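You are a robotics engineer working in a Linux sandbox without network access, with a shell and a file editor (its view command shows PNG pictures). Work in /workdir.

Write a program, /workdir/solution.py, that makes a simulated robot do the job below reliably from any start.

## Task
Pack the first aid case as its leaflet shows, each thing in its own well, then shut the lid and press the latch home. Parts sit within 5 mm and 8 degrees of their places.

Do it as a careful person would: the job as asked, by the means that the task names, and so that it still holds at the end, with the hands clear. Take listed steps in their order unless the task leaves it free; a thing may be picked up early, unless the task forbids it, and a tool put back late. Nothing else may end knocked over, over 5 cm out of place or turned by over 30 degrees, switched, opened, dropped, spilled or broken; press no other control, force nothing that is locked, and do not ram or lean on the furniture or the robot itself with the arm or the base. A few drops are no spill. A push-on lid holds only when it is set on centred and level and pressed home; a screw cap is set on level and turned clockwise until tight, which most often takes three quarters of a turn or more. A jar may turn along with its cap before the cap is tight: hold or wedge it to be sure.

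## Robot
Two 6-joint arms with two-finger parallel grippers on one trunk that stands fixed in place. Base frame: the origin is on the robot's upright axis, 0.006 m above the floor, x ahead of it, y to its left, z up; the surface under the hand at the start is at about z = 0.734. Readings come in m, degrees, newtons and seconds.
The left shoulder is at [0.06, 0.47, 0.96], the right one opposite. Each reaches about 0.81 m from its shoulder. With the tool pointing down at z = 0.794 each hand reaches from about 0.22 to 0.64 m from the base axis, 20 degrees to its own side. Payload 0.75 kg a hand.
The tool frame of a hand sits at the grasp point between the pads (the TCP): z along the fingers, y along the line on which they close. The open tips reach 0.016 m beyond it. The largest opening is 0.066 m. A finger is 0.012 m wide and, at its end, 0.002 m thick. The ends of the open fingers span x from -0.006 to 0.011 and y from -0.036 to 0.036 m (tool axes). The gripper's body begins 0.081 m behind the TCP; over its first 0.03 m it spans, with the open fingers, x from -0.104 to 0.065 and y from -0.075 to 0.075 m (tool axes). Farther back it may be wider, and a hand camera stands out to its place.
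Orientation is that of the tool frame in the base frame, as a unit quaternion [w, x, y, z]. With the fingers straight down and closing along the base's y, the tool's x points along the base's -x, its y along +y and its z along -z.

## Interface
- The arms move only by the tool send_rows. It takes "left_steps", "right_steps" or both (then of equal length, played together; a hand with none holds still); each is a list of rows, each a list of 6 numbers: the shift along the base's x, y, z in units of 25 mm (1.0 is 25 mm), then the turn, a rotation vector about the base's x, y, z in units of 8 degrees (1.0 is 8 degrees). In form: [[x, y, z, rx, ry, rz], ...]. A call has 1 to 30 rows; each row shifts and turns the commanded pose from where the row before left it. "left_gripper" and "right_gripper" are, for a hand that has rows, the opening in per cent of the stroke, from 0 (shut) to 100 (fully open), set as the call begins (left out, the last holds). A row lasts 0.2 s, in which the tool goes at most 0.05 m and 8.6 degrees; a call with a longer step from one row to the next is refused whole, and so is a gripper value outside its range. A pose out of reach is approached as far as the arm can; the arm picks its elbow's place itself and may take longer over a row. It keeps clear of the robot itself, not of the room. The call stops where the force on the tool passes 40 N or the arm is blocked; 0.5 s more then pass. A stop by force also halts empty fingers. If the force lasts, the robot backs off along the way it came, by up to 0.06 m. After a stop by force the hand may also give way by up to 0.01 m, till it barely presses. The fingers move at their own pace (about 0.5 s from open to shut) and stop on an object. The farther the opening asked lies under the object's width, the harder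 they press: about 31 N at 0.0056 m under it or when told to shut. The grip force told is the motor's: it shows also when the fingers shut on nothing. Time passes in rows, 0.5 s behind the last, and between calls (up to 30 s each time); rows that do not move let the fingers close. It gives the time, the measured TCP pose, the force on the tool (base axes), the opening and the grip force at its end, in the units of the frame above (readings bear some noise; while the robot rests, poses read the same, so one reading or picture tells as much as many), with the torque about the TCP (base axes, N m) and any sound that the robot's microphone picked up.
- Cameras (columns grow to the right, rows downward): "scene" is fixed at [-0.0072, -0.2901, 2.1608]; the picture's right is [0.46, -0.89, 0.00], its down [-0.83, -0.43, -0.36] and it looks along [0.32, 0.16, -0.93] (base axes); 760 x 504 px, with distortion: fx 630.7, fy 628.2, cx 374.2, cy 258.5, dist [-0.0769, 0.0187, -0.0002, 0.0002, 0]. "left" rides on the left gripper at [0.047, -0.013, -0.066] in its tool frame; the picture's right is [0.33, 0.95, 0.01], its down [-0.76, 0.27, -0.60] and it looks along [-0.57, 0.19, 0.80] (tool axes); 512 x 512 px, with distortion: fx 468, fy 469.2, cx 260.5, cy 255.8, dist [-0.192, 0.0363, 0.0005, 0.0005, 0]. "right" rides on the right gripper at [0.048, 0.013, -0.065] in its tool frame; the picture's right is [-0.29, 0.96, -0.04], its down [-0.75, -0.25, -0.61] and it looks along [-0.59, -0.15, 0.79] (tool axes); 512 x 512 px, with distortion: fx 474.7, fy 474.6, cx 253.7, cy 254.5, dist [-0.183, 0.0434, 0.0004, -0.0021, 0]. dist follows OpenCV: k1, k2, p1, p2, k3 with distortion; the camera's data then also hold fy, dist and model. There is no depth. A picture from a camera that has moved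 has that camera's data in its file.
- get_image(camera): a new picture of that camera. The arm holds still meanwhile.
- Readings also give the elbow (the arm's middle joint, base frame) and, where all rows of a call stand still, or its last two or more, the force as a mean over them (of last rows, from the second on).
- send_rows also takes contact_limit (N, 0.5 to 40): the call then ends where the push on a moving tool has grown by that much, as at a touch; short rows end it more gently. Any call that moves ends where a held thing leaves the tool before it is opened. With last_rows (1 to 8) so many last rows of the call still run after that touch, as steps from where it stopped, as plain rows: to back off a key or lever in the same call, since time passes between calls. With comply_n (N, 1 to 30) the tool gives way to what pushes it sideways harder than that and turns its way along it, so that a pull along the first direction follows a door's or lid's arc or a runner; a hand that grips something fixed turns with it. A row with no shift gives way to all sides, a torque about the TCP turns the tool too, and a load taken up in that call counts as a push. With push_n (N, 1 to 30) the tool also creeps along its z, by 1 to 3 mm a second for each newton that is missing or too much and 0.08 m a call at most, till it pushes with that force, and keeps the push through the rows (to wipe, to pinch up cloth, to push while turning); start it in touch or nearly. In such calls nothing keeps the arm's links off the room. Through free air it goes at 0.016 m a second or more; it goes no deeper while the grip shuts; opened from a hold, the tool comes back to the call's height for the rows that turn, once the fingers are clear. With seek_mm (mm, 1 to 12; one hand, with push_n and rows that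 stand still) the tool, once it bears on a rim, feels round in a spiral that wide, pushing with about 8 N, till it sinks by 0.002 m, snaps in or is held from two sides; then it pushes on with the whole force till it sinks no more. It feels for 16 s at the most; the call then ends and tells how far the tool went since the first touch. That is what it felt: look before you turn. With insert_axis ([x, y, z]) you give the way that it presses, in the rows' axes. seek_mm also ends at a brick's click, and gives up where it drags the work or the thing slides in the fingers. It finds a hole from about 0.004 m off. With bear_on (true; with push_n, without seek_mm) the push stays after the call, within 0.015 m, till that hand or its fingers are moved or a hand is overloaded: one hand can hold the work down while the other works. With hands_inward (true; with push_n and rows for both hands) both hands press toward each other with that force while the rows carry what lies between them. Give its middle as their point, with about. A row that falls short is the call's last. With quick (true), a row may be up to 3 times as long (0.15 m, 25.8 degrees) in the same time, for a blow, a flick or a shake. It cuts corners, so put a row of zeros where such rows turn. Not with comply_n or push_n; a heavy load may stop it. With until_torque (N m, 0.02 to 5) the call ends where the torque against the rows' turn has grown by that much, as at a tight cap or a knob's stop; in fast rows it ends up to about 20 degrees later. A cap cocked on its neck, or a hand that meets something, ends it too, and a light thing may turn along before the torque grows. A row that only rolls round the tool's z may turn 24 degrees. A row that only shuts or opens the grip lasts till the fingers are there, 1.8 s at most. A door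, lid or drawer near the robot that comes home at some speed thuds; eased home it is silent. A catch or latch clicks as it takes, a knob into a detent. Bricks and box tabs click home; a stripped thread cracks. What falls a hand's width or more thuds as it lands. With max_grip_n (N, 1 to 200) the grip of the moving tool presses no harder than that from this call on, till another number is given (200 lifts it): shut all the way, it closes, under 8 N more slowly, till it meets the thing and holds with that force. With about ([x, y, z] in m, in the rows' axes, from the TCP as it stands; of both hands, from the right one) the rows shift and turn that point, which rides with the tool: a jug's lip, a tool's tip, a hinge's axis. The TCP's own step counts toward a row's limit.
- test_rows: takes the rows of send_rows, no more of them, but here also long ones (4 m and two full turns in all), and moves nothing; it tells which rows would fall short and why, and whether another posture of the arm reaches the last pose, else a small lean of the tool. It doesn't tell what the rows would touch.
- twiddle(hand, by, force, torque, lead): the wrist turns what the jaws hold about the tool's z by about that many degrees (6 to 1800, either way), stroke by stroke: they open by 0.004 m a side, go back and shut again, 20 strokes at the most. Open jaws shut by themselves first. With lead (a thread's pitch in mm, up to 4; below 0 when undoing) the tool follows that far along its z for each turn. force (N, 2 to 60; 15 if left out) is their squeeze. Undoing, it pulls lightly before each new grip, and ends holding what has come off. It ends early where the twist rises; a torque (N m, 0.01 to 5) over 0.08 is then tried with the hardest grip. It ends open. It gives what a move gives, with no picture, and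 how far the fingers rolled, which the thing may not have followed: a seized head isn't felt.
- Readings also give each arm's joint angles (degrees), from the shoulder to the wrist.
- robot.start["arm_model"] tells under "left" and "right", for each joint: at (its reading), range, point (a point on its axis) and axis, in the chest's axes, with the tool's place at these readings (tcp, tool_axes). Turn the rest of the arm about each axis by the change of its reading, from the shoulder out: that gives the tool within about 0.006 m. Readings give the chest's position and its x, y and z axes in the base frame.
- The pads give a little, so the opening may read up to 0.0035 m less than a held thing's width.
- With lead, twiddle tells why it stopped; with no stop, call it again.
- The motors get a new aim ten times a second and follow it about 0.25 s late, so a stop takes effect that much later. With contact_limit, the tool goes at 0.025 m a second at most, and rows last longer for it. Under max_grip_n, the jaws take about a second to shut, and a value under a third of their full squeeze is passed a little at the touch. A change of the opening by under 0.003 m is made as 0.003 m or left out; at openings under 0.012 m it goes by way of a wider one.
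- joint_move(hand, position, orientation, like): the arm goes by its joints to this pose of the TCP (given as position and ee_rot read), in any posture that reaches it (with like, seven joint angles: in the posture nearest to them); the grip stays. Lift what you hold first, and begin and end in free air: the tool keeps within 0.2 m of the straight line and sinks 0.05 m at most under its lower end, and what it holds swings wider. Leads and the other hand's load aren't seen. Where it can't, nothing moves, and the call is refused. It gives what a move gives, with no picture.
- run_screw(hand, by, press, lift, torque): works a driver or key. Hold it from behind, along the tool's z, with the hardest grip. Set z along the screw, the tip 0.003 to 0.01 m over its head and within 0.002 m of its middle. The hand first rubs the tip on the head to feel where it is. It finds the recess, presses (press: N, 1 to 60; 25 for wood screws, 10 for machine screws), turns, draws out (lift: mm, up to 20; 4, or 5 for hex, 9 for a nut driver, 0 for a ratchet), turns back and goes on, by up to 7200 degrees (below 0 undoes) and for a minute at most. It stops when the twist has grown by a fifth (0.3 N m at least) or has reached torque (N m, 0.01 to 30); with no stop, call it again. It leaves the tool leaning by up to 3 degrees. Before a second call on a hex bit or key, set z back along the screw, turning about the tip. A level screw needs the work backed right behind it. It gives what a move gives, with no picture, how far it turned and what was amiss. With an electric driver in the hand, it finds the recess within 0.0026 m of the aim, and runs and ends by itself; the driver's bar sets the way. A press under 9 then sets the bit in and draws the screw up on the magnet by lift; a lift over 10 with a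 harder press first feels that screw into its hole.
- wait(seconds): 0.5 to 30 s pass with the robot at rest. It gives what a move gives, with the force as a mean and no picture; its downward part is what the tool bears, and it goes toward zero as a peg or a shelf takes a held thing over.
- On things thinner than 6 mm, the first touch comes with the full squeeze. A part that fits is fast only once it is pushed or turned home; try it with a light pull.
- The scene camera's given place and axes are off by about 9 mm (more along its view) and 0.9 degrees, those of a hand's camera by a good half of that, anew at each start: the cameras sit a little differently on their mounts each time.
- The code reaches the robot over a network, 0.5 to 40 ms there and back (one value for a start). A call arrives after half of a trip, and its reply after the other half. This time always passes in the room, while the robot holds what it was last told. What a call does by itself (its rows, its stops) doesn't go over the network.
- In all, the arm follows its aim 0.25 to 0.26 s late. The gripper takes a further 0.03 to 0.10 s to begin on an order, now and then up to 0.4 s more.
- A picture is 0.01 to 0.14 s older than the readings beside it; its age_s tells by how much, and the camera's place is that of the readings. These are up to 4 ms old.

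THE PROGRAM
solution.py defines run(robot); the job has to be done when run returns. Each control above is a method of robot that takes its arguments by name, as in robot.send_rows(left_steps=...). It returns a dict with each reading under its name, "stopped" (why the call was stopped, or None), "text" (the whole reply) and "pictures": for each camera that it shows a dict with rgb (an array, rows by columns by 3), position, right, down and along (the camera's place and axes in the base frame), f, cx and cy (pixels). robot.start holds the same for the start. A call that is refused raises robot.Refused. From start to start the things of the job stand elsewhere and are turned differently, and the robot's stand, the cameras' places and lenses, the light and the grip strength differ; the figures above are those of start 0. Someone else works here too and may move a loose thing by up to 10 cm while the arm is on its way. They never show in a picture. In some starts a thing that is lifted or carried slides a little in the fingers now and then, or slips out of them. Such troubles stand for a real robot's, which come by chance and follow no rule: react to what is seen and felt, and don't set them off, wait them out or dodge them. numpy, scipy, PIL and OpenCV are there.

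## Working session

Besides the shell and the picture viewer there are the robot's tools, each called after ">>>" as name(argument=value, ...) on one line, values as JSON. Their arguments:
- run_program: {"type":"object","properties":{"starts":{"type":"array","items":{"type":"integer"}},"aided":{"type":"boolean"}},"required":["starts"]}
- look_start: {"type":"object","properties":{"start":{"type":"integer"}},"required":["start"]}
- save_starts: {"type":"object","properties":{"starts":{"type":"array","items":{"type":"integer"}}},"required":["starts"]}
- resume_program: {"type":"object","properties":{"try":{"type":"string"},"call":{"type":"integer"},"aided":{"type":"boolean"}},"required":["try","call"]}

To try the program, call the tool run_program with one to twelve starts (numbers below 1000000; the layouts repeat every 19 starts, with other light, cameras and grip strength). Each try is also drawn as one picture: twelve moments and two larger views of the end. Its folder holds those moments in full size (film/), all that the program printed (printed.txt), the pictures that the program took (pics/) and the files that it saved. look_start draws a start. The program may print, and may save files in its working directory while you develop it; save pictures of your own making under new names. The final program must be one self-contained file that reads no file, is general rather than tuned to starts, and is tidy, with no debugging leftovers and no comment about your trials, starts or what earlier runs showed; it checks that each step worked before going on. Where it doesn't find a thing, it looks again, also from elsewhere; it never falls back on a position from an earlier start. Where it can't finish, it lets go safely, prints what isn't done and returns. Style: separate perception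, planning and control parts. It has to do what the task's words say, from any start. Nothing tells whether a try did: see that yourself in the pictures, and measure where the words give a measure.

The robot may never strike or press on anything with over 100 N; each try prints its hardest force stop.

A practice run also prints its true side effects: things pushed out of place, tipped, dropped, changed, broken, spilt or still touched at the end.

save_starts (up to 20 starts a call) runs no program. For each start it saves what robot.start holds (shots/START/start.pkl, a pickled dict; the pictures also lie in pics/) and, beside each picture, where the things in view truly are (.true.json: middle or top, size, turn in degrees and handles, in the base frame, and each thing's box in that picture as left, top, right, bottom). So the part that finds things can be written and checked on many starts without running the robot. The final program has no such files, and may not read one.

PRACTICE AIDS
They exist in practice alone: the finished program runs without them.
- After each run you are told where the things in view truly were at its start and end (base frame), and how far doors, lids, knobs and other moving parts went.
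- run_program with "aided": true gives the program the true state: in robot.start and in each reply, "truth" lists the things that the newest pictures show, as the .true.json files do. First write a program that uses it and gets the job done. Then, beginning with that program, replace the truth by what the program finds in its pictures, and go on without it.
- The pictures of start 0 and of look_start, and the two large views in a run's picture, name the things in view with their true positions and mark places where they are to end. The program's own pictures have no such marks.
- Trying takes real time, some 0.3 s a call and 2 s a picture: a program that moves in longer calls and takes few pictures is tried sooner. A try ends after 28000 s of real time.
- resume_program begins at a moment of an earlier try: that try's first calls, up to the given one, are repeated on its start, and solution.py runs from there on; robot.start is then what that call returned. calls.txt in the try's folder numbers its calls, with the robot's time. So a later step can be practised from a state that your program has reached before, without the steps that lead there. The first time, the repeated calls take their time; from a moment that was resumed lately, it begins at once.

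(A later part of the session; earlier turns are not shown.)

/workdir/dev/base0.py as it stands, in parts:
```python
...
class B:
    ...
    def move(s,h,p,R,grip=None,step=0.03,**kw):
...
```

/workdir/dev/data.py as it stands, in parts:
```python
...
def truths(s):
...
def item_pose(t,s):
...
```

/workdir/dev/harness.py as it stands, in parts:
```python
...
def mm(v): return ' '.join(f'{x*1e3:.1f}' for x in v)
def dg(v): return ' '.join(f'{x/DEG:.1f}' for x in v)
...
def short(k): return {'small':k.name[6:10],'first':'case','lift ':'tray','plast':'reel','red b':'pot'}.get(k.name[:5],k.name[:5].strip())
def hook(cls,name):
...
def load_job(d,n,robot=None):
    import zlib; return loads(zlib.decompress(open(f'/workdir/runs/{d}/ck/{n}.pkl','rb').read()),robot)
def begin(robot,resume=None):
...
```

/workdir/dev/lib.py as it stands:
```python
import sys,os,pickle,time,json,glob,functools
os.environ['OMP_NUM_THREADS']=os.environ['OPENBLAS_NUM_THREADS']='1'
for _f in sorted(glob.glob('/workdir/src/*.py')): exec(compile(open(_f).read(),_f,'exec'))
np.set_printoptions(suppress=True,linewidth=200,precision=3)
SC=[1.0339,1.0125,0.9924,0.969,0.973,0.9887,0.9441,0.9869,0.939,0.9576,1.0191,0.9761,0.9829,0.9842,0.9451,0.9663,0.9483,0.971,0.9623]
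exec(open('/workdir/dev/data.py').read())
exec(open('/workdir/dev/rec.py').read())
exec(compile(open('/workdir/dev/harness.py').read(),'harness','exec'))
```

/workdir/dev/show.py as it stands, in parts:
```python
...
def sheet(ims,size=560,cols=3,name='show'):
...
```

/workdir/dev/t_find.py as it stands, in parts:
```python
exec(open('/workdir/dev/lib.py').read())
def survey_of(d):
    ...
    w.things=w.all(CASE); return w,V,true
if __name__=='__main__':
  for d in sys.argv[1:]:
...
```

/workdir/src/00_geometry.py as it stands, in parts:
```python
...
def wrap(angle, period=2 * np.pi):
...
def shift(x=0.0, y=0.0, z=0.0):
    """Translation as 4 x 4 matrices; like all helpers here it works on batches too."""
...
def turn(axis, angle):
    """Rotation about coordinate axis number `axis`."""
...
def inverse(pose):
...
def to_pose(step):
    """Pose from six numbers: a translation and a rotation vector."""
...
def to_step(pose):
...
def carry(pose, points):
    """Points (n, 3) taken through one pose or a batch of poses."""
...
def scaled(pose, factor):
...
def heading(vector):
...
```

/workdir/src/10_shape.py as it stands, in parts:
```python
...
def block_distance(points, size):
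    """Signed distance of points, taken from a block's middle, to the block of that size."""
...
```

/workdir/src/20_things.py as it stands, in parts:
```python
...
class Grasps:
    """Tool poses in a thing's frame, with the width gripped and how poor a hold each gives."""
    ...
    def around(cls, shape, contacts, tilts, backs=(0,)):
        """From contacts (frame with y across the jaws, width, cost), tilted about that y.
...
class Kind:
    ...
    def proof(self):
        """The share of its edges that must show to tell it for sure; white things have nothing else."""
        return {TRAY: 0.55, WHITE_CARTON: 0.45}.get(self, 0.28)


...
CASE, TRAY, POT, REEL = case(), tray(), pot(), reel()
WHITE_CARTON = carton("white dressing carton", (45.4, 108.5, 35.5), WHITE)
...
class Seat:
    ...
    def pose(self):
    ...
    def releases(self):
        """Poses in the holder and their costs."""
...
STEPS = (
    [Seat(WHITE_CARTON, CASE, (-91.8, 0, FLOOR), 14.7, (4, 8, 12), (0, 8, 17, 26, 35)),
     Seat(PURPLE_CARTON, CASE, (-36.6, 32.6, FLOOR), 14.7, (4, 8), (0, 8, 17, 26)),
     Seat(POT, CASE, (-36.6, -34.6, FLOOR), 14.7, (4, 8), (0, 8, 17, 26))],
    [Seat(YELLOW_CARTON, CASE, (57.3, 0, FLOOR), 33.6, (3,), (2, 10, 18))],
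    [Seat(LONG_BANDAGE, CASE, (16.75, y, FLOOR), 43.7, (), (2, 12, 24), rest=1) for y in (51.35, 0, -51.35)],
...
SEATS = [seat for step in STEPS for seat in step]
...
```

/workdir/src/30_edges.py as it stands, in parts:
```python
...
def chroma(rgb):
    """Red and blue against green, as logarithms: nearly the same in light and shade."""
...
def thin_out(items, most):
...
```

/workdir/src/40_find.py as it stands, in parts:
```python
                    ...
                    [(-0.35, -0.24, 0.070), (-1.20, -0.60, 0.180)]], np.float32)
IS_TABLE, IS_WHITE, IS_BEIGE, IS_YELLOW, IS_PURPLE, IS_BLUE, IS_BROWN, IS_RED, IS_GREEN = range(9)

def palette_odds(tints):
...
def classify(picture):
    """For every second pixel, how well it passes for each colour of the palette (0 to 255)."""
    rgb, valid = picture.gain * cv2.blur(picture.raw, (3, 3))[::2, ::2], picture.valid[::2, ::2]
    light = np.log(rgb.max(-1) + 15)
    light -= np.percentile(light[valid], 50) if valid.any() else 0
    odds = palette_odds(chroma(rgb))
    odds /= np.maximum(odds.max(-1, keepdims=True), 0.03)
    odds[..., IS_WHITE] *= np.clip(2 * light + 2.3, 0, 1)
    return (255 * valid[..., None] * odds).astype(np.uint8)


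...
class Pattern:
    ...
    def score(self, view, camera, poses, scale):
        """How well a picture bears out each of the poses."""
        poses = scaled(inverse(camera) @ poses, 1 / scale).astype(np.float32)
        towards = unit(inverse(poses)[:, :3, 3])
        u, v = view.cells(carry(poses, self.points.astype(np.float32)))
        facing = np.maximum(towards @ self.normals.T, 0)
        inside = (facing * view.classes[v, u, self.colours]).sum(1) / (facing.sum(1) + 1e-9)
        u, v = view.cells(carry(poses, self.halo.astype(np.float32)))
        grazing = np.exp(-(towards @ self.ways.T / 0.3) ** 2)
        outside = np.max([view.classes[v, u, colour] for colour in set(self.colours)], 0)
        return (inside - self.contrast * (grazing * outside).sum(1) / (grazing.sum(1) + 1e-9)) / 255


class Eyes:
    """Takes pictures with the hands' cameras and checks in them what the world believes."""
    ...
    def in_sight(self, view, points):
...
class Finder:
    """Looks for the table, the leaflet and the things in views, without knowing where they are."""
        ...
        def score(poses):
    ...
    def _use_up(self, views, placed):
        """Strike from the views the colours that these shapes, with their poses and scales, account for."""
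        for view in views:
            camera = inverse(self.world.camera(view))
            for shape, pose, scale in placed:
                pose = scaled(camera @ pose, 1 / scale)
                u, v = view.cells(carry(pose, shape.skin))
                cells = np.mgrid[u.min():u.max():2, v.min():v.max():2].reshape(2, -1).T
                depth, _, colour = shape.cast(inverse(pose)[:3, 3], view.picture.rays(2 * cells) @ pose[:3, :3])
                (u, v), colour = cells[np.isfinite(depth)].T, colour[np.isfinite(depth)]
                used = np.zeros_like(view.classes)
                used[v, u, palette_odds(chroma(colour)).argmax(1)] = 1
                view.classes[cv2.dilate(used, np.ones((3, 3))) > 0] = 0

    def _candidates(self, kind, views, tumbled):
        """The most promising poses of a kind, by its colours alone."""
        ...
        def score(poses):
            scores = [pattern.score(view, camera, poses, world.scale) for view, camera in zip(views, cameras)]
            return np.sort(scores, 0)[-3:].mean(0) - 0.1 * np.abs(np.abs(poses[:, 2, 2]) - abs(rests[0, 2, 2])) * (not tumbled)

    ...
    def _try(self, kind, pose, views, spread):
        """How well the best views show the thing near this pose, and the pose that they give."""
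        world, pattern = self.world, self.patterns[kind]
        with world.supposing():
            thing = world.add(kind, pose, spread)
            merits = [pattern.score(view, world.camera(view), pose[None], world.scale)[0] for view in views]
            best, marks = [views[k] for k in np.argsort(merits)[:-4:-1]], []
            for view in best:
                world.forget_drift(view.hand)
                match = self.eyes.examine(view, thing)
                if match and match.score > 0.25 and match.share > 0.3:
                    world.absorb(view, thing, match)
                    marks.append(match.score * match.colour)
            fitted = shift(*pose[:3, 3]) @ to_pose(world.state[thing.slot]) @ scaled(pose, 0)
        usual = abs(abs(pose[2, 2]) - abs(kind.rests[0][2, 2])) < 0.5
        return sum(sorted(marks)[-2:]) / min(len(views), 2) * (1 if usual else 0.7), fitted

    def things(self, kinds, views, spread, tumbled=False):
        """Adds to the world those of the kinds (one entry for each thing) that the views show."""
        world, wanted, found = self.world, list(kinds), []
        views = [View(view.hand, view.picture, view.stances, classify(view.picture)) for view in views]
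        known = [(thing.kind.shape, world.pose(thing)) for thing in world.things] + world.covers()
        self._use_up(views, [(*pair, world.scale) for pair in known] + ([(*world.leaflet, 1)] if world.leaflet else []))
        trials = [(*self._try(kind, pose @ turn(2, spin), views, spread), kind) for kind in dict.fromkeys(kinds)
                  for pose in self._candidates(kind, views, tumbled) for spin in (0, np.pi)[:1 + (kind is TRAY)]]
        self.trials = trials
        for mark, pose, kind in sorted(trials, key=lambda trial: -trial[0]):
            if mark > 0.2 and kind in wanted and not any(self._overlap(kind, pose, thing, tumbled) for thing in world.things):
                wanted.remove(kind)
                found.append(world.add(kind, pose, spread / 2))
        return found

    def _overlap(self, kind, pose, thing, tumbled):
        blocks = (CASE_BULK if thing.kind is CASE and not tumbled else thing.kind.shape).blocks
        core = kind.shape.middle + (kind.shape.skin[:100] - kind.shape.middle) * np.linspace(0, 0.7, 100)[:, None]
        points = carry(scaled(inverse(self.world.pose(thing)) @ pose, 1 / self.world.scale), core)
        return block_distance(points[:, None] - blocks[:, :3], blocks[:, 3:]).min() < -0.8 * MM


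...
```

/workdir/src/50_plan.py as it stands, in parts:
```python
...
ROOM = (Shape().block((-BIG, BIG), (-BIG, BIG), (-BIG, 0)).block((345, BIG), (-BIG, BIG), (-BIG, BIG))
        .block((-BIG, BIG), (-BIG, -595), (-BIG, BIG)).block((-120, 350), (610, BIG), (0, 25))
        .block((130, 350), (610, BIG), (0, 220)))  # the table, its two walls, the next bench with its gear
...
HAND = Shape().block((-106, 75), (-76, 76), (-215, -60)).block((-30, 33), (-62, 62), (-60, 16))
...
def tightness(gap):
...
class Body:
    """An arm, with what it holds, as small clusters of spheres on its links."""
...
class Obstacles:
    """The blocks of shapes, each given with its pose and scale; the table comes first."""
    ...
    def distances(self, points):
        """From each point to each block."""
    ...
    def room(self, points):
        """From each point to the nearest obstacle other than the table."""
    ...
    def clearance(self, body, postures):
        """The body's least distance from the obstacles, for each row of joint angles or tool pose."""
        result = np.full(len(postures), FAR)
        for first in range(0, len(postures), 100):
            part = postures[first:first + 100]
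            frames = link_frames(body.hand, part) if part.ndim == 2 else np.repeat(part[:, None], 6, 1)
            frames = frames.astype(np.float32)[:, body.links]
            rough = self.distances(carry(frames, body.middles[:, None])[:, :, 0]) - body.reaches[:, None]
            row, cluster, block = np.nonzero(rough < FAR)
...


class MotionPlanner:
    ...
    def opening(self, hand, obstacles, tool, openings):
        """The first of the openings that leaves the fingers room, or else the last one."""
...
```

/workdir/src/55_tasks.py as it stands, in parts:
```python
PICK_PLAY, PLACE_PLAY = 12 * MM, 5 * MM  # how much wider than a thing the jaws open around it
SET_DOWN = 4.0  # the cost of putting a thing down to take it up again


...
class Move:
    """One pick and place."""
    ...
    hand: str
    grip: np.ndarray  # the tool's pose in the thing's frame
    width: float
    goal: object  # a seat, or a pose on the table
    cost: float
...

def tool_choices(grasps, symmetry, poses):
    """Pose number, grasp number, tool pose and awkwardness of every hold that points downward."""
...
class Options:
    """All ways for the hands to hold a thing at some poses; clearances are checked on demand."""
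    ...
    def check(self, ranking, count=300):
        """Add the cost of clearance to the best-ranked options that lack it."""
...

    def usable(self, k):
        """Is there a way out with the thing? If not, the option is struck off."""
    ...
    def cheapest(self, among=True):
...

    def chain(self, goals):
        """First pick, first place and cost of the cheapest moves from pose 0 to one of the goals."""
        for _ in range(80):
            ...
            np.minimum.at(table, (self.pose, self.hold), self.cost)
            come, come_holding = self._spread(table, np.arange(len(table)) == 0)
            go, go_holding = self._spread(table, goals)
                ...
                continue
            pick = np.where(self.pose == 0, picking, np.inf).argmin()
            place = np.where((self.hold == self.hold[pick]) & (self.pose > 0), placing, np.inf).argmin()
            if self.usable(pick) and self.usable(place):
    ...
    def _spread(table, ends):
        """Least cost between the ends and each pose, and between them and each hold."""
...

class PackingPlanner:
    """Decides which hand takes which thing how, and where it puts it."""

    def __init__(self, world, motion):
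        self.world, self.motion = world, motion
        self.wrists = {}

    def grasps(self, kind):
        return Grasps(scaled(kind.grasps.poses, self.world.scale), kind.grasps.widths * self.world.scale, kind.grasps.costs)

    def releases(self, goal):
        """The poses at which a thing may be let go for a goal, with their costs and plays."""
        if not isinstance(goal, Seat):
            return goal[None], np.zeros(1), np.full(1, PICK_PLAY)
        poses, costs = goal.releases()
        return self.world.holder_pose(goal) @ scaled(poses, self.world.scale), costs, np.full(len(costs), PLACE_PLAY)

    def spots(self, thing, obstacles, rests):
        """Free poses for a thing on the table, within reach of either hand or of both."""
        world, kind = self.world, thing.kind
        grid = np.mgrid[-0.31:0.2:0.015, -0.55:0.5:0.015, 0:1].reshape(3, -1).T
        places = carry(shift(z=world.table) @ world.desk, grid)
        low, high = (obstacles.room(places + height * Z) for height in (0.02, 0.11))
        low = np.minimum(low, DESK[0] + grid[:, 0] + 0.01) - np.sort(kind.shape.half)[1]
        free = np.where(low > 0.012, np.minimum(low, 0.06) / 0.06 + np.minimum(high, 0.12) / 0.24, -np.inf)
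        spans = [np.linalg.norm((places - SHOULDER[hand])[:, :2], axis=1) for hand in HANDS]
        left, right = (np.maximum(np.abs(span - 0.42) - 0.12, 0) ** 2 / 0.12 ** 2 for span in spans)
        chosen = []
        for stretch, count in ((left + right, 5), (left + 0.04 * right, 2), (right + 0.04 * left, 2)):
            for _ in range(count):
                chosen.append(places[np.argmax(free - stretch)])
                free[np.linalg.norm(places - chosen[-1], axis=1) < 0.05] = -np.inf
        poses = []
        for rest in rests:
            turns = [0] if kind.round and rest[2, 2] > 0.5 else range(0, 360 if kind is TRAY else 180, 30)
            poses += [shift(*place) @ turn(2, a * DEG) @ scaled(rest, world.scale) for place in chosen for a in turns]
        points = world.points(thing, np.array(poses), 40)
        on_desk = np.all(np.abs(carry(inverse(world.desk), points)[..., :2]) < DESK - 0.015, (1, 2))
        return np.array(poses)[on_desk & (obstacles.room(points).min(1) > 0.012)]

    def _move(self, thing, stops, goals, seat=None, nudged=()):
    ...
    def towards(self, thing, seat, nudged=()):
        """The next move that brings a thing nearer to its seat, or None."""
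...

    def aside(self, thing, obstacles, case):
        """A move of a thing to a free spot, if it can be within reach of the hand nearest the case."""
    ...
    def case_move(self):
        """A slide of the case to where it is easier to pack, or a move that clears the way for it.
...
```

```bash
cd /workdir; cat > tmp/a.py <<'E'
__name__='x'
exec(open('/workdir/dev/t_find.py').read()); exec(open('/workdir/dev/show.py').read().split('\n',2)[2])
ims=[]
for d,kind in (('010_start3',TRAY),('010_start0',WHITE_CARTON)):
    w,V,true=survey_of(d); E=Eyes(None,w); F=Finder(w,E); p=[p for k,p in true if k is kind][0]
    V=[View(v.hand,v.picture,v.stances,classify(v.picture)) for v in V]
    F._use_up(V,[(CASE.shape,w.pose(w.first(CASE)),w.scale)]+[(*c,w.scale) for c in w.covers()]+[(*w.leaflet,1)])
    sc=[F.patterns[kind].score(v,w.camera(v),p[None],w.scale)[0] for v in V]; vis=[E.in_sight(v,carry(p,kind.shape.skin[:80])).mean() for v in V]
    print(np.round(sc,2),np.round(vis,2)); C=F._candidates(kind,V,False); print(p[:2,3],[(c[:2,3],np.sort([F.patterns[kind].score(v,w.camera(v),c[None],w.scale)[0] for v in V])[-3:]) for c in C]); print(F._try(kind,p,V,ON_TABLE)[0])
    for k in np.argsort(vis)[::-1][:3]:
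        v=V[k]; ims.append(np.clip(v.picture.raw*v.picture.gain,0,255).astype(np.uint8)[...,::-1]); ims.append(np.dstack([v.classes[...,IS_WHITE],v.classes[...,IS_TABLE]//3,v.classes[...,IS_WHITE]]))
sheet(ims,260,6)
E
python3 tmp/a.py
```

```text
[ 0.14  0.04  0.    0.    0.    0.    0.    0.25  0.28  0.66  0.    0.18  0.42  0.    0.12  0.44 -0.    0.  ] [0.35 0.   0.   0.   0.   0.   0.   0.26 0.34 0.74 0.   0.15 0.41 0.   0.48 0.69 0.   0.  ]
[ 0.359 -0.267] [(array([ 0.363, -0.289]), array([0.503, 0.661, 0.777])), (array([ 0.356, -0.292]), array([0.479, 0.668, 0.752])), (array([0.295, 0.624]), array([0.4  , 0.659, 0.822])), (array([ 0.365, -0.29 ]), array([0.441, 0.596, 0.828])), (array([ 0.35 , -0.297]), array([0.51 , 0.54 , 0.734])), (array([ 0.341, -0.324]), array([0.482, 0.597, 0.67 ])), (array([ 0.356, -0.3  ]), array([0.404, 0.532, 0.79 ]))]
0.7364008076399025
[ 0.   -0.    0.1   0.    0.    0.   -0.03 -0.06  0.17  0.    0.02  0.19  0.    0.39  0.    0.    0.68  0.  ] [0.   0.   0.2  0.   0.   0.   0.38 0.41 0.38 0.01 0.   0.31 0.   0.48 0.   0.   0.98 0.34]
[ 0.311 -0.16 ] [(array([ 0.398, -0.345]), array([0.796, 0.8  , 0.807])), (array([ 0.299, -0.355]), array([0.77 , 0.773, 0.811])), (array([ 0.345, -0.369]), array([0.764, 0.771, 0.777])), (array([ 0.3  , -0.339]), array([0.745, 0.752, 0.771])), (array([ 0.371, -0.359]), array([0.706, 0.71 , 0.719])), (array([ 0.412, -0.294]), array([0.676, 0.708, 0.728])), (array([ 0.32, -0.37]), array([0.665, 0.699, 0.701]))]
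0.5042996246649848
```

View /workdir/tmp/show.png

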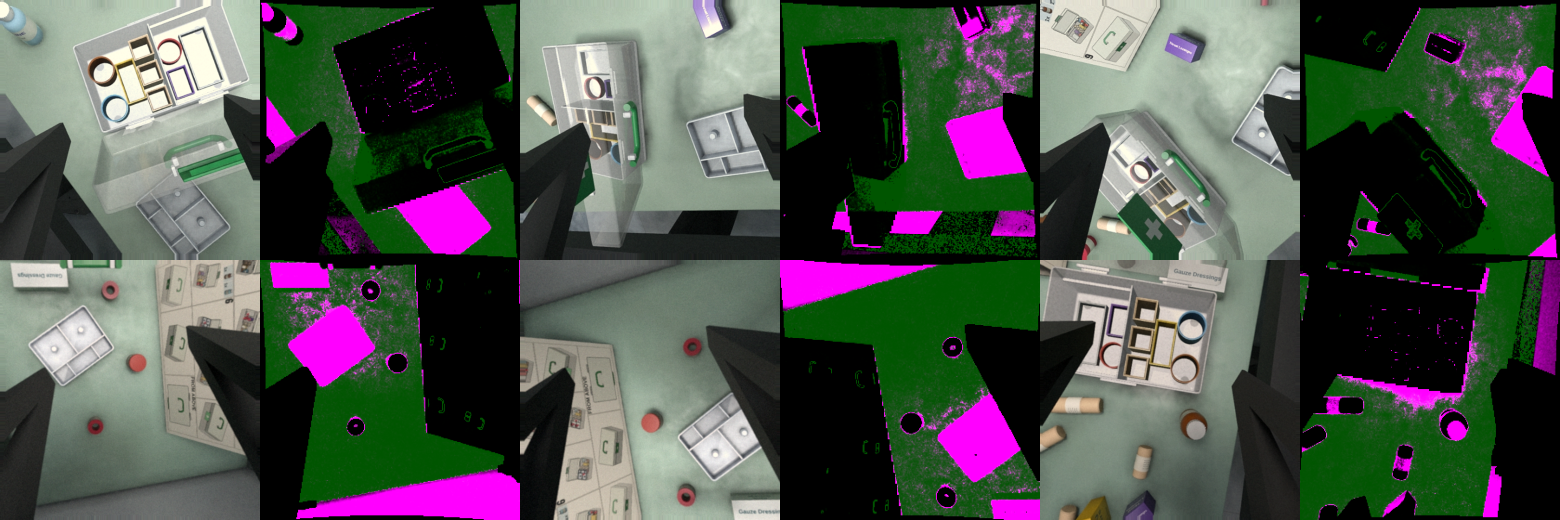

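```bash
cd /workdir; python3 - <<'E'
s=open('src/40_find.py').read()
s=s.replace("IS_RED, IS_GREEN = range(9)","IS_RED, IS_GREEN, IN_VIEW = range(10)")
s=s.replace("""    return (255 * valid[..., None] * odds).astype(np.uint8)""","""    return (255 * valid[..., None] * np.dstack([odds, valid])).astype(np.uint8)""")
s=s.replace("""        facing = np.maximum(towards @ self.normals.T, 0)
        inside = (facing * view.classes[v, u, self.colours]).sum(1) / (facing.sum(1) + 1e-9)
        u, v = view.cells(carry(poses, self.halo.astype(np.float32)))
        grazing = np.exp(-(towards @ self.ways.T / 0.3) ** 2)
        outside = np.max([view.classes[v, u, colour] for colour in set(self.colours)], 0)
        return (inside - self.contrast * (grazing * outside).sum(1) / (grazing.sum(1) + 1e-9)) / 255
""","""        facing, agreement = np.maximum(towards @ self.normals.T, 0), view.classes[v, u, self.colours]
        telling = np.maximum(agreement, view.classes[v, u, IN_VIEW]).clip(80)
        inside = (facing * agreement).sum(1) / ((facing * telling).sum(1) + 1e-9)
        u, v = view.cells(carry(poses, self.halo.astype(np.float32)))
        grazing = np.exp(-(towards @ self.ways.T / 0.3) ** 2)
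        outside = np.max([view.classes[v, u, colour] for colour in set(self.colours)], 0) / 255
        return inside - self.contrast * (grazing * outside).sum(1) / (grazing.sum(1) + 1e-9)
""")
s=s.replace("""                used[v, u, palette_odds(chroma(colour)).argmax(1)] = 1
""","""                used[v, u, palette_odds(chroma(colour)).argmax(1)] = used[v, u, IN_VIEW] = 1
""")
old=s[s.index("        trials = [(*self._try("):s.index("    def _overlap")]
s=s.replace(old,"""        for rank in range(3):  # other things have white parts, so the white carton comes last
            group = [kind for kind in dict.fromkeys(kinds) if {TRAY: 0, WHITE_CARTON: 2}.get(kind, 1) == rank]
            trials = [(*self._try(kind, pose @ turn(2, spin), views, spread), kind) for kind in group
                      for pose in self._candidates(kind, views, tumbled) for spin in (0, np.pi)[:1 + (kind is TRAY)]]
            for mark, pose, kind in sorted(trials, key=lambda trial: -trial[0]):
                free = not any(self._overlap(kind, pose, thing, tumbled) for thing in world.things)
                if mark > 0.55 * kind.proof and kind in wanted and free:
                    wanted.remove(kind)
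                    found.append(world.add(kind, pose, spread / 2))
                    self._use_up(views, [(kind.shape, pose, world.scale)])
        return found

""")
open('src/40_find.py','w').write(s)
s=open('src/20_things.py').read()
s=s.replace("{TRAY: 0.55, WHITE_CARTON: 0.45}","{TRAY: 0.55, WHITE_CARTON: 0.45, CASE: 0.4}")
open('src/20_things.py','w').write(s)
s=open('dev/t_find.py').read()
s=s.replace("if __name__","""@hook(Finder,'_try')
def _(old,s,kind,*a):
    r=old(s,kind,*a); s.trials=getattr(s,'trials',[])+[(*r,kind)]; return r
if __name__""")
open('dev/t_find.py','w').write(s)
E
(python3 dev/t_find.py runs/010_start[012] & python3 dev/t_find.py runs/010_start[345]; wait)
```

```text
010_start3 18 found 12 21 wrong [] reel:9 reel:22 short:40 | bad yello:51 yello:51 tray:42
010_start0 18 found 12 23 wrong [] white:-1 reel:34 long:39 | bad yello:45 tray:39 purpl:36
010_start4 17 found 13 23 wrong [] reel:30 reel:31 pot:34 | bad purpl:55 purpl:54 yello:50
010_start1 21 found 13 27 wrong [] long:36 reel:36 reel:38 | bad tray:45 tray:45 yello:43
010_start5 17 found 13 24 wrong [] reel:27 reel:35 long:41 | bad tray:40 tray:40 tray:36
010_start2 26 found 13 29 wrong [] reel:21 sali:35 reel:36 | bad yello:46 purpl:45 purpl:45
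```

```bash
cd /workdir; sed -i 's/if match and match.score > 0.25 and match.share > 0.3:/if match and match.score > 0.2 and match.share > 0.3:/' src/40_find.py; python3 dev/show.py -s400 010_start2 95:reel 010_start3 56:reel 010_start2 90:sali; (python3 dev/t_find.py runs/010_start3 )
```

```text
010_start3 18 found 12 21 wrong [] reel:14 reel:22 short:40 | bad yello:51 yello:51 tray:42
```

View /workdir/tmp/show.png

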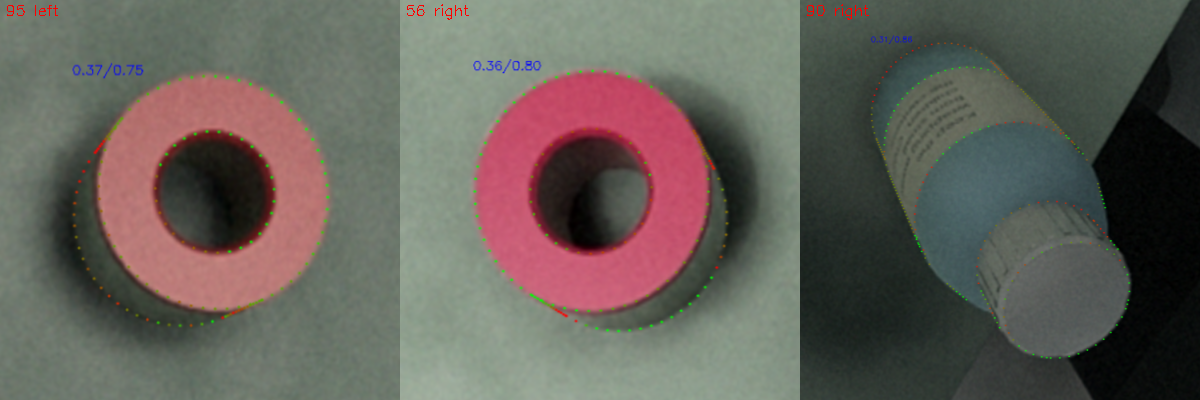

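```bash
cd /workdir; python3 - <<'E'
s=open('src/40_find.py').read()
s=s.replace("if mark > 0.55 * kind.proof and","if mark > 0.4 * kind.proof and")
s=s.replace("return np.sort(scores, 0)[-3:].mean(0) - 0.1","return np.average(np.sort(scores, 0)[:-4:-1], 0, (5, 3, 2)[:len(views)]) - 0.1")
open('src/40_find.py','w').write(s)
s=open('src/20_things.py').read()
s=s.replace("CASE: 0.4}","CASE: 0.5}")
open('src/20_things.py','w').write(s)
s=open('src/55_tasks.py').read()
s=s.replace("""    def aside(self,""","""    def next_move(self):
        \"\"\"The best move towards the first step of the leaflet that is not done, or None.\"\"\"
        world = self.world
        step = next(step for step in STEPS if not all(world.filled(seat) for seat in step))
        loose = [thing for thing in world.things if thing.kind is not CASE and not thing.seat]
        pairs = [(thing, seat) for seat in step if not world.filled(seat) for thing in loose if thing.kind is seat.kind]
        for seat in step:
            moves = [move for pair in pairs if pair[1] is seat and (move := self.towards(*pair))]
            if moves:
                return min(moves, key=lambda move: move.cost)
        return None

    def aside(self,""")
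open('src/55_tasks.py','w').write(s)
E
cat > dev/t_plan.py <<'E'
exec(open('/workdir/dev/lib.py').read())
def first_ck(d): return min(int(f[:-4]) for f in os.listdir(f'/workdir/runs/{d}/ck'))
for d in sys.argv[1:]:
    d=d.split('/')[-1]; job=load_job(d,first_ck(d)); w=job.world; w.unknown=0; P=job.planner; s=int(d.split('start')[1]); out=d+' '
    for k in w.missing():
        for t in truths(s):
            if t['name']==k.name and all(np.linalg.norm(w.pose(o)[:2,3]-t['centre'][:2])>.03 for o in w.all(k)): p=item_pose(t,s); p[2,3]=w.table+k.rests[0][2,3]*w.scale; w.add(k,p,ON_TABLE); break
    def do(m):
        global out
        seat=m.goal if isinstance(m.goal,Seat) else None; tilt=np.arccos(-(w.pose(m.thing)@m.grip)[2,2])/DEG; p0=w.pose(m.thing)
        if seat: w.put(m.thing,w.seat_pose(seat),ON_TABLE,w.first(seat.holder)); m.thing.seat=seat
        else: w.put(m.thing,m.goal,ON_TABLE)
        out+=f'{short(m.thing.kind)}{"" if seat else "*"}:{m.hand[0]}{m.cost:.0f} '
        if m.thing.kind is CASE: out+=f'({mm((m.goal-p0)[:2,3])} {dg([to_step(m.goal@inverse(p0))[5]])}) '
    t0=time.time()
    for _ in range(6):
        m=P.case_move()
        if not m: break
        do(m)
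        if m.thing.kind is CASE: break
    out+=f'[{time.time()-t0:.0f}s] '
    for _ in range(35):
        if all(w.filled(x) for x in SEATS): break
        m=P.next_move()
        if not m: out+='STUCK'; break
        do(m)
    print(out,f'[{time.time()-t0:.0f}s]',flush=True)
E
(python3 dev/t_plan.py runs/010_start[12] runs/009_start47 & python3 dev/t_plan.py runs/010_start[345]; wait) 2>&1 | tail -30
```

```text
010_start1 anti*:r0 case*:r2 (-80.0 40.0 -24.0) [5s] white:r7 purpl:l5 pot:r4 STUCK [9s]
010_start3 case*:l4 (-100.0 -20.0 -0.0) [5s] white:r11 purpl:r7 pot:l5 yello:l1 long:l5 long:l5 long:l6 sali:l0 anti:l1 tray*:r12 tray:r5 short:l12 reel:r2 reel:r3  [14s]
010_start2 [4s] white:r6 purpl:r5 pot*:l8 pot:r3 STUCK [13s]
010_start4 sali*:r0 long*:l5 long*:l4 long*:l4 long*:l4 long*:l4 [11s] white:r11 purpl:r9 pot:r4 STUCK [13s]
009_start47 [5s] white:r7 purpl:l9 pot:r4 yello:l5 long:l6 long:l6 long:l12 sali:l1 anti:l1 tray:r1 reel:l2 reel:r2 STUCK [16s]
010_start5 anti*:r0 case*:r4 (-60.0 -20.0 0.0) [5s] white:r7 purpl:r5 pot:r4 yello*:l6 yello:r2 long:l6 long:l9 long:l11 sali*:l5 sali:r1 anti:r0 tray:r1 short*:l17 short:r10 reel:r2 reel:r1  [17s]
```

```bash
cd /workdir; cat > tmp/a.py <<'E'
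exec(open('/workdir/dev/lib.py').read())
def first_ck(d): return min(int(f[:-4]) for f in os.listdir(f'/workdir/runs/{d}/ck'))
for d,kind in (('010_start1',YELLOW_CARTON),('010_start2',YELLOW_CARTON),('010_start4',YELLOW_CARTON),('009_start47',SHORT_BANDAGE)):
    job=load_job(d,first_ck(d)); w=job.world; w.unknown=0; P=job.planner; t=w.first(kind); print(d,w.pose(t)[:3].round(2).tolist())
    seat=[s for s in SEATS if s.kind is kind][0]
    for s in SEATS[:SEATS.index(seat)]:
        o=[o for o in w.all(s.kind) if not o.seat][0]; w.put(o,w.seat_pose(s),ON_TABLE,w.first(s.holder)); o.seat=s
    for nm,g in (('pick',w.pose(t)),('place',seat)):
        O=Options(P.motion,Obstacles.around(w,[t]),kind,P.grasps(kind),HANDS,*P.releases(g)); n=len(O.cost); O.check(O.cost,10000); print(' ',nm,n,[np.isfinite(O.cost[O.hand==h]).sum() for h in (0,1)],O.cost.min(initial=99),O.cheapest())
E
python3 tmp/a.py
```

```text
010_start1 [[0.23, -0.97, 0.0, 0.55], [0.97, 0.23, -0.0, 0.13], [0.0, 0.0, 1.0, 0.77]]
  pick 417 [np.int64(4), np.int64(0)] 4.518139138739347 174
  place 7782 [np.int64(0), np.int64(5762)] 0.5853705358264059 377
010_start2 [[-0.76, -0.65, -0.0, 0.59], [0.65, -0.76, -0.0, -0.14], [-0.0, -0.0, 1.0, 0.79]]
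  pick 361 [np.int64(0), np.int64(0)] 99.0 None
  place 11769 [np.int64(0), np.int64(7166)] 0.7171895184859146 585
010_start4 [[0.93, 0.36, -0.0, 0.71], [-0.36, 0.93, -0.0, 0.26], [0.0, 0.0, 1.0, 0.78]]
  pick 0 [np.int64(0), np.int64(0)] 99.0 None
  place 3841 [np.int64(0), np.int64(0)] 99.0 None
009_start47 [[-0.0, -0.17, -0.99, 0.63], [0.0, -0.99, 0.17, -0.05], [-1.0, -0.0, 0.0, 0.75]]
  pick 32 [np.int64(0), np.int64(0)] 99.0 None
  place 9307 [np.int64(106), np.int64(125)] 8.233500859626204 8953
```

```bash
cd /workdir; python3 - <<'E'
s=open('src/50_plan.py').read()
s=s.replace('''        """The body's least distance from the obstacles, for each row of joint angles or tool pose."""''','''        """The body's least distance from the obstacles, for rows of joint angles or of link frames."""''')
s=s.replace("frames = link_frames(body.hand, part) if part.ndim == 2 else np.repeat(part[:, None], 6, 1)","frames = link_frames(body.hand, part) if part.ndim == 2 else np.broadcast_to(part, (len(part), 6, 4, 4))")
open('src/50_plan.py','w').write(s)

s=open('src/55_tasks.py').read()
head=s[:s.index("class PackingPlanner:")]
head=head.replace("""    grip: np.ndarray  # the tool's pose in the thing's frame
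""","""    grip: np.ndarray  # the tool's pose in the thing's frame
    held: np.ndarray  # the same once the jaws have squared the thing up
""")
head=head.replace("""SET_DOWN = 4.0  # the cost of putting a thing down to take it up again
""","""SET_DOWN, SKEWED, SLIDE, HOPELESS = 4.0, 7.0, 7.0, 30.0  # costs, against about 1 for an easy hold
""")
head=head.replace('''    def chain(self, goals):
        """First pick, first place and cost of the cheapest moves from pose 0 to one of the goals."""''','''    def chain(self, starts, goals):
        """First pick, first place and cost of the cheapest moves from one of the starts to a goal."""''')
head=head.replace("self._spread(table, np.arange(len(table)) == 0)","self._spread(table, starts)")
head=head.replace("np.where(self.pose == 0, picking, np.inf)","np.where(starts[self.pose], picking, np.inf)").replace("& (self.pose > 0), placing","& ~starts[self.pose], placing")
head=head.replace('''    def usable(self, k):''','''    def straddle(self, among, pose):
        """Strike off those of these options whose open fingers would come down on the thing at a pose."""
        tips = np.reshape([finger_points(side, STROKE, np.arange(-40, 17, 8)) for side in (-1, 1)], (-1, 3))
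        tips, blocks = carry(inverse(pose) @ self.tool[among], tips), self.kind.shape.blocks
        gap = block_distance(tips[:, :, None] - blocks[:, :3], blocks[:, 3:]).min((1, 2), initial=1)
        self.cost[among] += np.where(gap > 5 * MM, 0, np.inf)

    def usable(self, k):''')
body='''class PackingPlanner:
    """Decides which hand takes which thing how, and where it puts it."""

    def __init__(self, world, motion):
        self.world, self.motion = world, motion

    def options(self, kind, obstacles, poses, costs=0.0, plays=PICK_PLAY):
        grasps = Grasps(scaled(kind.grasps.poses, self.world.scale), kind.grasps.widths * self.world.scale, kind.grasps.costs)
        blank = np.zeros(len(poses))
        return Options(self.motion, obstacles, kind, grasps, HANDS, np.array(poses), costs + blank, plays + blank)

    def releases(self, goal):
        """The poses at which a thing may be let go for a goal, with their costs and plays."""
        if not isinstance(goal, Seat):
            return goal[None], np.zeros(1), np.full(1, PICK_PLAY)
        poses, costs = goal.releases()
        return self.world.holder_pose(goal) @ scaled(poses, self.world.scale), costs, np.full(len(costs), PLACE_PLAY)

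    def spots(self, thing, obstacles, rests, margin=0.012):
        """Free poses for a thing on the table, within reach of either hand or of both."""
        world, kind = self.world, thing.kind
        grid = np.mgrid[-0.31:0.2:0.015, -0.55:0.5:0.015, 0:1].reshape(3, -1).T
        places = carry(shift(z=world.table) @ world.desk, grid)
        low, high = (obstacles.room(places + height * Z) for height in (0.02, 0.11))
        low = np.minimum(low, DESK[0] + grid[:, 0] + 0.01) - np.sort(kind.shape.half)[1]
        free = np.where(low > margin, np.minimum(low, 0.06) / 0.06 + np.minimum(high, 0.12) / 0.24, -np.inf)
        spans = [np.linalg.norm((places - SHOULDER[hand])[:, :2], axis=1) for hand in HANDS]
        left, right = (np.maximum(np.abs(span - 0.42) - 0.12, 0) ** 2 / 0.12 ** 2 for span in spans)
        chosen = []
        for stretch, count in ((left + right, 5), (left + 0.04 * right, 2), (right + 0.04 * left, 2)):
            for _ in range(count):
                chosen.append(places[np.argmax(free - stretch)])
                free[np.linalg.norm(places - chosen[-1], axis=1) < 0.05] = -np.inf
        poses = []
        for rest in rests:
            turns = [0] if kind.round and rest[2, 2] > 0.5 else range(0, 360 if kind is TRAY else 180, 30)
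            poses += [shift(*place) @ turn(2, a * DEG) @ scaled(rest, world.scale) for place in chosen for a in turns]
        points = world.points(thing, np.array(poses), 40)
        on_desk = np.all(np.abs(carry(inverse(world.desk), points)[..., :2]) < DESK - 0.015, (1, 2))
        return np.array(poses)[on_desk & (obstacles.room(points).min(1) > margin)]

    def _skews(self, thing):
        """Poses into which the closing jaws would turn a thing that they can't meet squarely."""
        kind, here = thing.kind, self.world.pose(thing)
        upright, top = abs(here[2, 2]) > 0.7, shift(z=kind.shape.half[2] - 0.01)
        if kind is TRAY or (kind.round and upright):
            return []
        return [shift(*here[:3, 3]) @ turn(2, spin * DEG) @ scaled(here, 0) @ top @ turn(1, lean * DEG) @ inverse(top)
                for spin in (0, -25, 25) for lean in (0, -22, 22)[:1 + 2 * upright]][1:]

    def _move(self, thing, skews, stops, goals, seat=None, nudged=()):
        """The first move of the best chain, by way of any stops, to one of the goals."""
        poses, costs, plays = goals
        here = self.world.pose(thing)
        role = np.repeat(range(4), (1, len(skews), len(stops), len(poses)))
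        options = self.options(thing.kind, Obstacles.around(self.world, [thing, *nudged]), [here, *skews, *stops, *poses],
                               np.r_[np.where(role == 1, SKEWED, 0)[role < 3], costs],
                               np.r_[np.where(role == 1, STROKE, PICK_PLAY)[role < 3], plays])
        options.straddle(role[options.pose] == 1, here)
        found = options.chain(role < 2, role == 3)
        if found is None:
            return None
        pick, place, cost = found
        start, end = options.pose[[pick, place]]
        return Move(thing, HANDS[options.hand[pick]], *inverse(options.poses[[0, start]]) @ options.tool[pick],
                    options.width[pick], seat if seat and role[end] == 3 else options.poses[end], cost, nudged)

    def towards(self, thing, seat, nudged=()):
        """The next move that brings a thing nearer to its seat, or None."""
        move = self._move(thing, [], [], self.releases(seat), seat, nudged)
        for rests, enough in ((thing.kind.rests[:1], 12), (thing.kind.rests, HOPELESS)):
            if move and move.cost < enough:
                break
            stops = self.spots(thing, Obstacles.around(self.world, [thing]), rests)
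            move = self._move(thing, self._skews(thing), stops, self.releases(seat), seat, nudged) or move
        return move

    def aside(self, thing, reserved):
        """A move of a thing to a spot away from the reserved shapes, where it can be taken up again."""
        obstacles = Obstacles.around(self.world, [thing], extra=reserved)
        poses = self.spots(thing, obstacles, thing.kind.rests[:1], 0.033)
        if not len(poses):
            return None
        later, costs = self.options(thing.kind, obstacles, poses), np.full(len(poses), np.inf)
        later.check(later.cost + self.motion.random.uniform(0, 3, len(later.cost)), 3000)
        far = int(self.world.pose(self.world.first(CASE))[1, 3] > 0)
        np.minimum.at(costs, later.pose[later.checked], (later.cost + (later.hand == far))[later.checked])
        return self._move(thing, self._skews(thing), [], (poses, costs, np.full(len(poses), PICK_PLAY)))

    def pairs(self):
        """The empty seats of the leaflet's first unfinished step, each with the things that fit it."""
        world = self.world
        step = next(step for step in STEPS if not all(world.filled(seat) for seat in step))
        return {seat: [thing for thing in world.all(seat.kind) if not thing.seat] for seat in step if not world.filled(seat)}

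    def packing_move(self):
        for seat, things in self.pairs().items():
            moves = [move for thing in things if (move := self.towards(thing, seat))]
            if moves:
                return min(moves, key=lambda move: move.cost)
        return None

    def freeing_move(self):
        """A move that frees a hemmed-in thing from its neighbour, or None."""
        world = self.world
        for seat, things in self.pairs().items():
            for thing in things:
                gaps = {other: np.linalg.norm(world.points(thing)[:, None] - world.points(other), axis=-1).min()
                        for other in world.things if other is not thing and other.kind is not CASE and not other.seat}
                near = sorted(gaps, key=gaps.get)[:3]
                for count, other in enumerate(near, 1):
                    move = self.towards(thing, seat, near[:count])
                    if move:
                        reserved = [(HAND, world.pose(thing) @ move.grip, 1)]
                        move = self.aside(other, reserved) or (move if gaps[other] < 0.02 else None)
                    if move:
                        return move
        return None

    def placing(self, thing, width, goal):
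        """Where to let go of a held thing, given how it sits in the hand; None if it can't be done."""
        grasp = Grasps(inverse(self.world.in_hand(thing))[None], np.array([width]), np.zeros(1))
        options = Options(self.motion, Obstacles.around(self.world), thing.kind, grasp, [thing.holder], *self.releases(goal))
        k = options.cheapest()
        return None if k is None else options.tool[k] @ self.world.in_hand(thing)


class CasePlanner:
    """Decides whether the case should be slid to where its wells and the things are easier to reach."""

    def __init__(self, world, packing):
        self.world, self.packing = world, packing
        self.wrists, self.facing = {}, None

    def _wrists(self, seat):
        """Places of the wrist in the case's frame from which a seat can be filled, with their costs."""
        if seat not in self.wrists:
            world, grasps = self.world, seat.kind.grasps
            grasps = Grasps(scaled(grasps.poses, world.scale), grasps.widths * world.scale, grasps.costs)
            poses, costs, _ = self.packing.releases(seat)
            placed = [(CASE.shape, world.within(CASE, np.eye(4)))] + world.covers()
            placed += [(other.kind.shape, world.seat_pose(other)) for other in SEATS[:SEATS.index(seat)]]
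            obstacles = Obstacles(world, [(shape, pose, world.scale) for shape, pose in placed])
            _, grasp, tool, _ = tool_choices(grasps, seat.kind.symmetry, np.array(seat.kind.rests[:1]))
            picking = np.full(len(grasps.poses), np.inf)
            np.minimum.at(picking, grasp, (np.arccos(np.minimum(-tool[:, 2, 2], 1)) / (45 * DEG)) ** 4)
            pose, grasp, tool, cost = tool_choices(grasps, seat.kind.symmetry, poses)
            cost = cost + costs[pose] + grasps.costs[grasp] + picking[grasp]
            some = np.argsort(cost + self.packing.motion.random.uniform(0, 25, len(cost)))[:7000]
            tool, cost, widths = tool[some], cost[some], grasps.widths[grasp[some]]
            for width in np.unique(widths):
                body = Body(world, "left", width + PLACE_PLAY, limbs=False)
                cost[widths == width] += tightness(obstacles.clearance(body, tool[widths == width, None]))
            order = np.argsort(cost)[:np.isfinite(cost).sum()]
            wrists = (inverse(placed[0][1]) @ tool[order] @ shift(z=-WRIST))[:, :3, 3]
            keep = np.unique(np.round(wrists / 0.02), axis=0, return_index=True)[1]
            self.wrists[seat] = wrists[keep], cost[order][keep]
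        return self.wrists[seat]

    def _placing_costs(self, thing, seat, poses):
        """Roughly what it would cost to fill a seat with the case at each of the poses."""
        wrists, costs = self._wrists(seat)
        best = np.full(len(poses), HOPELESS)
        for hand in HANDS:
            span = np.linalg.norm(carry(poses, wrists) + 0.03 * Z - SHOULDER[hand], axis=-1)
            cost = (costs + np.exp(np.minimum(span - 0.588, 0.1) / 0.008)).min(1, initial=HOPELESS)
            fetch = np.linalg.norm((self.world.pose(thing)[:3, 3] - SHOULDER[hand])[:2])
            best = np.minimum(best, cost + cost ** 2 / 12 + SET_DOWN * np.clip((fetch - 0.62) / 0.1, 0, 1))
        return best

    def _picking_costs(self, thing, gone, bulk, shifts):
        """What it would cost to take up a thing after each of the case's shifts."""
        world, skews = self.world, self.packing._skews(thing)
        options = self.packing.options(thing.kind, Obstacles.around(world, gone), [world.pose(thing), *skews],
                                       np.r_[0, [SKEWED] * len(skews)])
        options.check(options.cost, 1500)
        order = np.argsort(options.cost)
        order = order[options.checked[order] & np.isfinite(options.cost[order])]
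        order = order[np.sort(np.unique(np.round(options.q[order] / (15 * DEG)), axis=0, return_index=True)[1])]
        best = np.full(len(shifts), HOPELESS)
        for k in np.r_[order[:20], thin_out(order[20:], 40)]:
            hand, worse = HANDS[options.hand[k]], best > options.cost[k] + 0.5
            gap = bulk.clearance(Body(world, hand, options.opening[k]), inverse(shifts[worse, None]) @ link_frames(hand, options.q[k]))
            best[worse] = np.minimum(best[worse], options.cost[k] + tightness(gap - 4 * MM))
        return best

    def move(self, urgent=()):
        """A slide of the case, or a move that clears its way; None if it is best left where it is.

        At least one of the urgent seats must be within reach after it.
        """
        world, case = self.world, self.world.first(CASE)
        here = world.pose(case)
        self.facing = heading(here[:3, 0]) if self.facing is None else self.facing
        dx, dy, spin = np.c_[np.zeros(3), np.mgrid[-0.22:0.09:0.02, -0.24:0.25:0.02, -24:25:12].reshape(3, -1)]
        spin = np.r_[0, wrap(self.facing + spin[1:] * DEG - heading(here[:3, 0]))]
        steps = np.c_[np.c_[dx, dy, 0 * dx] @ here[:3, :3], 0 * dx, 0 * dx, spin]
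        ways = here @ to_pose(np.linspace(0, 1, 7)[:, None] * steps[:, None]) @ inverse(here)
        total = np.r_[0, (SLIDE + 15 * np.hypot(dx, dy) + 0.06 * np.abs(spin) / DEG)[1:]]
        placed = [(shape, pose, world.scale) for shape, pose in [(CASE_BULK, here)] + world.covers()]
        outline = np.vstack([carry(pose, thin_out(shape.skin, 60) * scale) for shape, pose, scale in placed])
        fixed, bulk = Obstacles.around(world, world.things), Obstacles(world, placed)
        free = [0] + [k for k, way in enumerate(ways) if fixed.room(carry(way[2::2], outline)).min() > 0.025
                      and carry(inverse(world.desk) @ way[-1], outline[:60])[:, 0].min() > 0.02 - DESK[0]]
        ways, total = ways[free], total[free]
        gone, blocking, helps = [thing for thing in world.things if thing is case or thing.seat], {}, not urgent
        for seat in (seat for seat in SEATS if not world.filled(seat)):
            thing = next(thing for thing in world.all(seat.kind) if thing not in gone)
            gone.append(thing)
            gaps = np.array([bulk.distances(carry(inverse(way), world.points(thing, most=30)))[..., len(ROOM.blocks):].min((1, 2))
                             for way in ways])
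            picking = self._picking_costs(thing, gone + world.all(seat.kind), bulk, ways[:, -1])
            picking[(gaps < np.minimum(gaps[:, :1] - 3 * MM, [0.012] * 6 + [0.03])).any(1)] = np.inf
            clearing = picking[0] + SET_DOWN if picking[0] < HOPELESS else np.inf
            placing = self._placing_costs(thing, seat, ways[:, -1] @ here)
            blocking[thing], picking = picking > clearing, np.minimum(picking, clearing)
            total = total + picking + placing
            helps = helps | ((seat in urgent) & (np.maximum(picking, placing) < HOPELESS))
        total = np.where(helps & (total < (np.inf if urgent else total[0])), total, np.inf)[1:]
        stuck = set()
        for k in 1 + np.argsort(total)[:min(np.isfinite(total).sum(), 60)]:
            blockers = [thing for thing in blocking if blocking[thing][k]]
            move = not stuck & set(blockers) and self._slide(case, ways[k, ::3] @ here)
            if move and blockers:
                move = self.packing.aside(blockers[0], [(shape, step @ pose, scale) for shape, pose, scale in placed for step in ways[k, 2::2]])
                stuck.add(blockers[0])
            if move:
                return move
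        return None

    def _slide(self, case, poses):
        """The hold by which one hand can slide the case through the poses."""
        options = self.packing.options(CASE, Obstacles.around(self.world), poses)
        options.check(np.where(options.pose == 0, options.cost, np.inf), 2000)
        options.obstacles = Obstacles.around(self.world, [thing for thing in self.world.things if thing is case or thing.seat])
        options.check(options.cost, 2000)
        table = np.full((len(poses), options.holds), np.inf)
        table[options.pose, options.hold] = options.cost
        ranking = np.where(options.pose == 0, table.sum(0)[options.hold], np.inf)
        if not np.isfinite(ranking).any():
            return None
        k = ranking.argmin()
        grip = inverse(poses[0]) @ options.tool[k]
        return Move(case, HANDS[options.hand[k]], grip, grip, options.width[k], poses[-1], ranking[k])
'''
body=body.replace("_skews","skews")
open('src/55_tasks.py','w').write(head+body)
s=open('dev/t_plan.py').read()
s=s.replace("P=job.planner;","P=job.planner; C=CasePlanner(w,P);").replace("m=P.case_move()","m=C.move()").replace("range(6)","range(9)")
s=s.replace("m=P.next_move()","m=P.packing_move()\n        if not m: out+='F!'; m=P.freeing_move()\n        if not m: out+='C!'; m=C.move(P.pairs())")
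open('dev/t_plan.py','w').write(s)
E
(python3 dev/t_plan.py runs/010_start[12] runs/009_start47 & python3 dev/t_plan.py runs/010_start[345]; wait) 2>&1 | tail -30
```

```text
010_start1 case*:r2 (-60.0 20.0 -24.0) [16s] white:r7 purpl:l5 pot:r4 yello:l2 long:l4 long:l4 long:l7 sali:l1 anti:r1 tray:r1 short:l8 reel:r2 reel:r3  [22s]
010_start2 long*:r5 long*:r9 sali*:l1 case*:r2 (-40.0 140.0 -0.0) [39s] white:r6 purpl:r5 pot:l3 yello:r12 long:r5 long:l5 long:r6 sali:r1 anti:r1 tray:r1 short:r9 reel:r2 F!C!STUCK [48s]
009_start47 case*:r2 (-20.0 0.0 -24.0) [14s] white:r7 purpl:l6 pot:r4 yello:l1 long:l6 long:l5 long:l13 sali:l1 anti:l0 tray:r1 reel:l2 reel:r2 F!C!STUCK [30s]
010_start3 case*:l4 (-100.0 -0.0 -0.0) [15s] white*:r26 white*:r20 white:l16 purpl:r9 pot:l5 yello:l1 long:l5 long:l5 long:l6 sali:l0 anti:l1 F!C!case*:l4 (0.0 -0.0 0.0) F!C!case*:l4 (0.0 -0.0 0.0) F!C!case*:l4 (0.0 0.0 0.0) F!C!case*:l4 (-0.0 -0.0 -0.0) F!C!case*:l4 (0.0 -0.0 -0.0) F!C!case*:l4 (-0.0 0.0 0.0) F!C!case*:l4 (-0.0 0.0 0.0) F!C!case*:l4 (-0.0 0.0 0.0) F!C!case*:l4 (-0.0 0.0 0.0) F!C!case*:l4 (-0.0 -0.0 -0.0) F!C!case*:l4 (0.0 0.0 0.0) F!C!case*:l4 (0.0 0.0 -0.0) F!C!case*:l4 (0.0 0.0 -0.0) F!C!case*:l4 (0.0 0.0 -0.0) F!C!case*:l4 (0.0 0.0 0.0) F!C!case*:l4 (-0.0 -0.0 -0.0) F!C!case*:l4 (0.0 0.0 -0.0) F!C!case*:l4 (-0.0 -0.0 -0.0) F!C!case*:l4 (0.0 0.0 -0.0) F!C!case*:l4 (0.0 0.0 0.0) F!C!case*:l4 (-0.0 -0.0 -0.0) F!C!case*:l4 (0.0 0.0 -0.0) F!C!case*:l4 (-0.0 0.0 0.0) F!C!case*:l4 (-0.0 -0.0 0.0)  [139s]
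010_start4 pot*:l2 long*:l4 sali*:l0 case*:r4 (-140.0 -20.0 -24.0) [58s] white:r6 purpl:r6 pot:l4 yello*:l15 yello:r1 long:l6 long:l9 long*:l15 long:l6 sali:l5 anti:l3 tray:r1 short:r9 reel:l2 reel:r2  [74s]
010_start5 case*:r4 (-20.0 -20.0 24.0) [13s] white:r7 purpl:r5 pot:r3 yello*:l6 yello:r1 long:l10 long:r9 long*:l12 long:r6 sali*:l5 sali:r1 anti:r0 tray:r1 short*:l16 short:r9 reel:r2 reel:r1  [27s]
```

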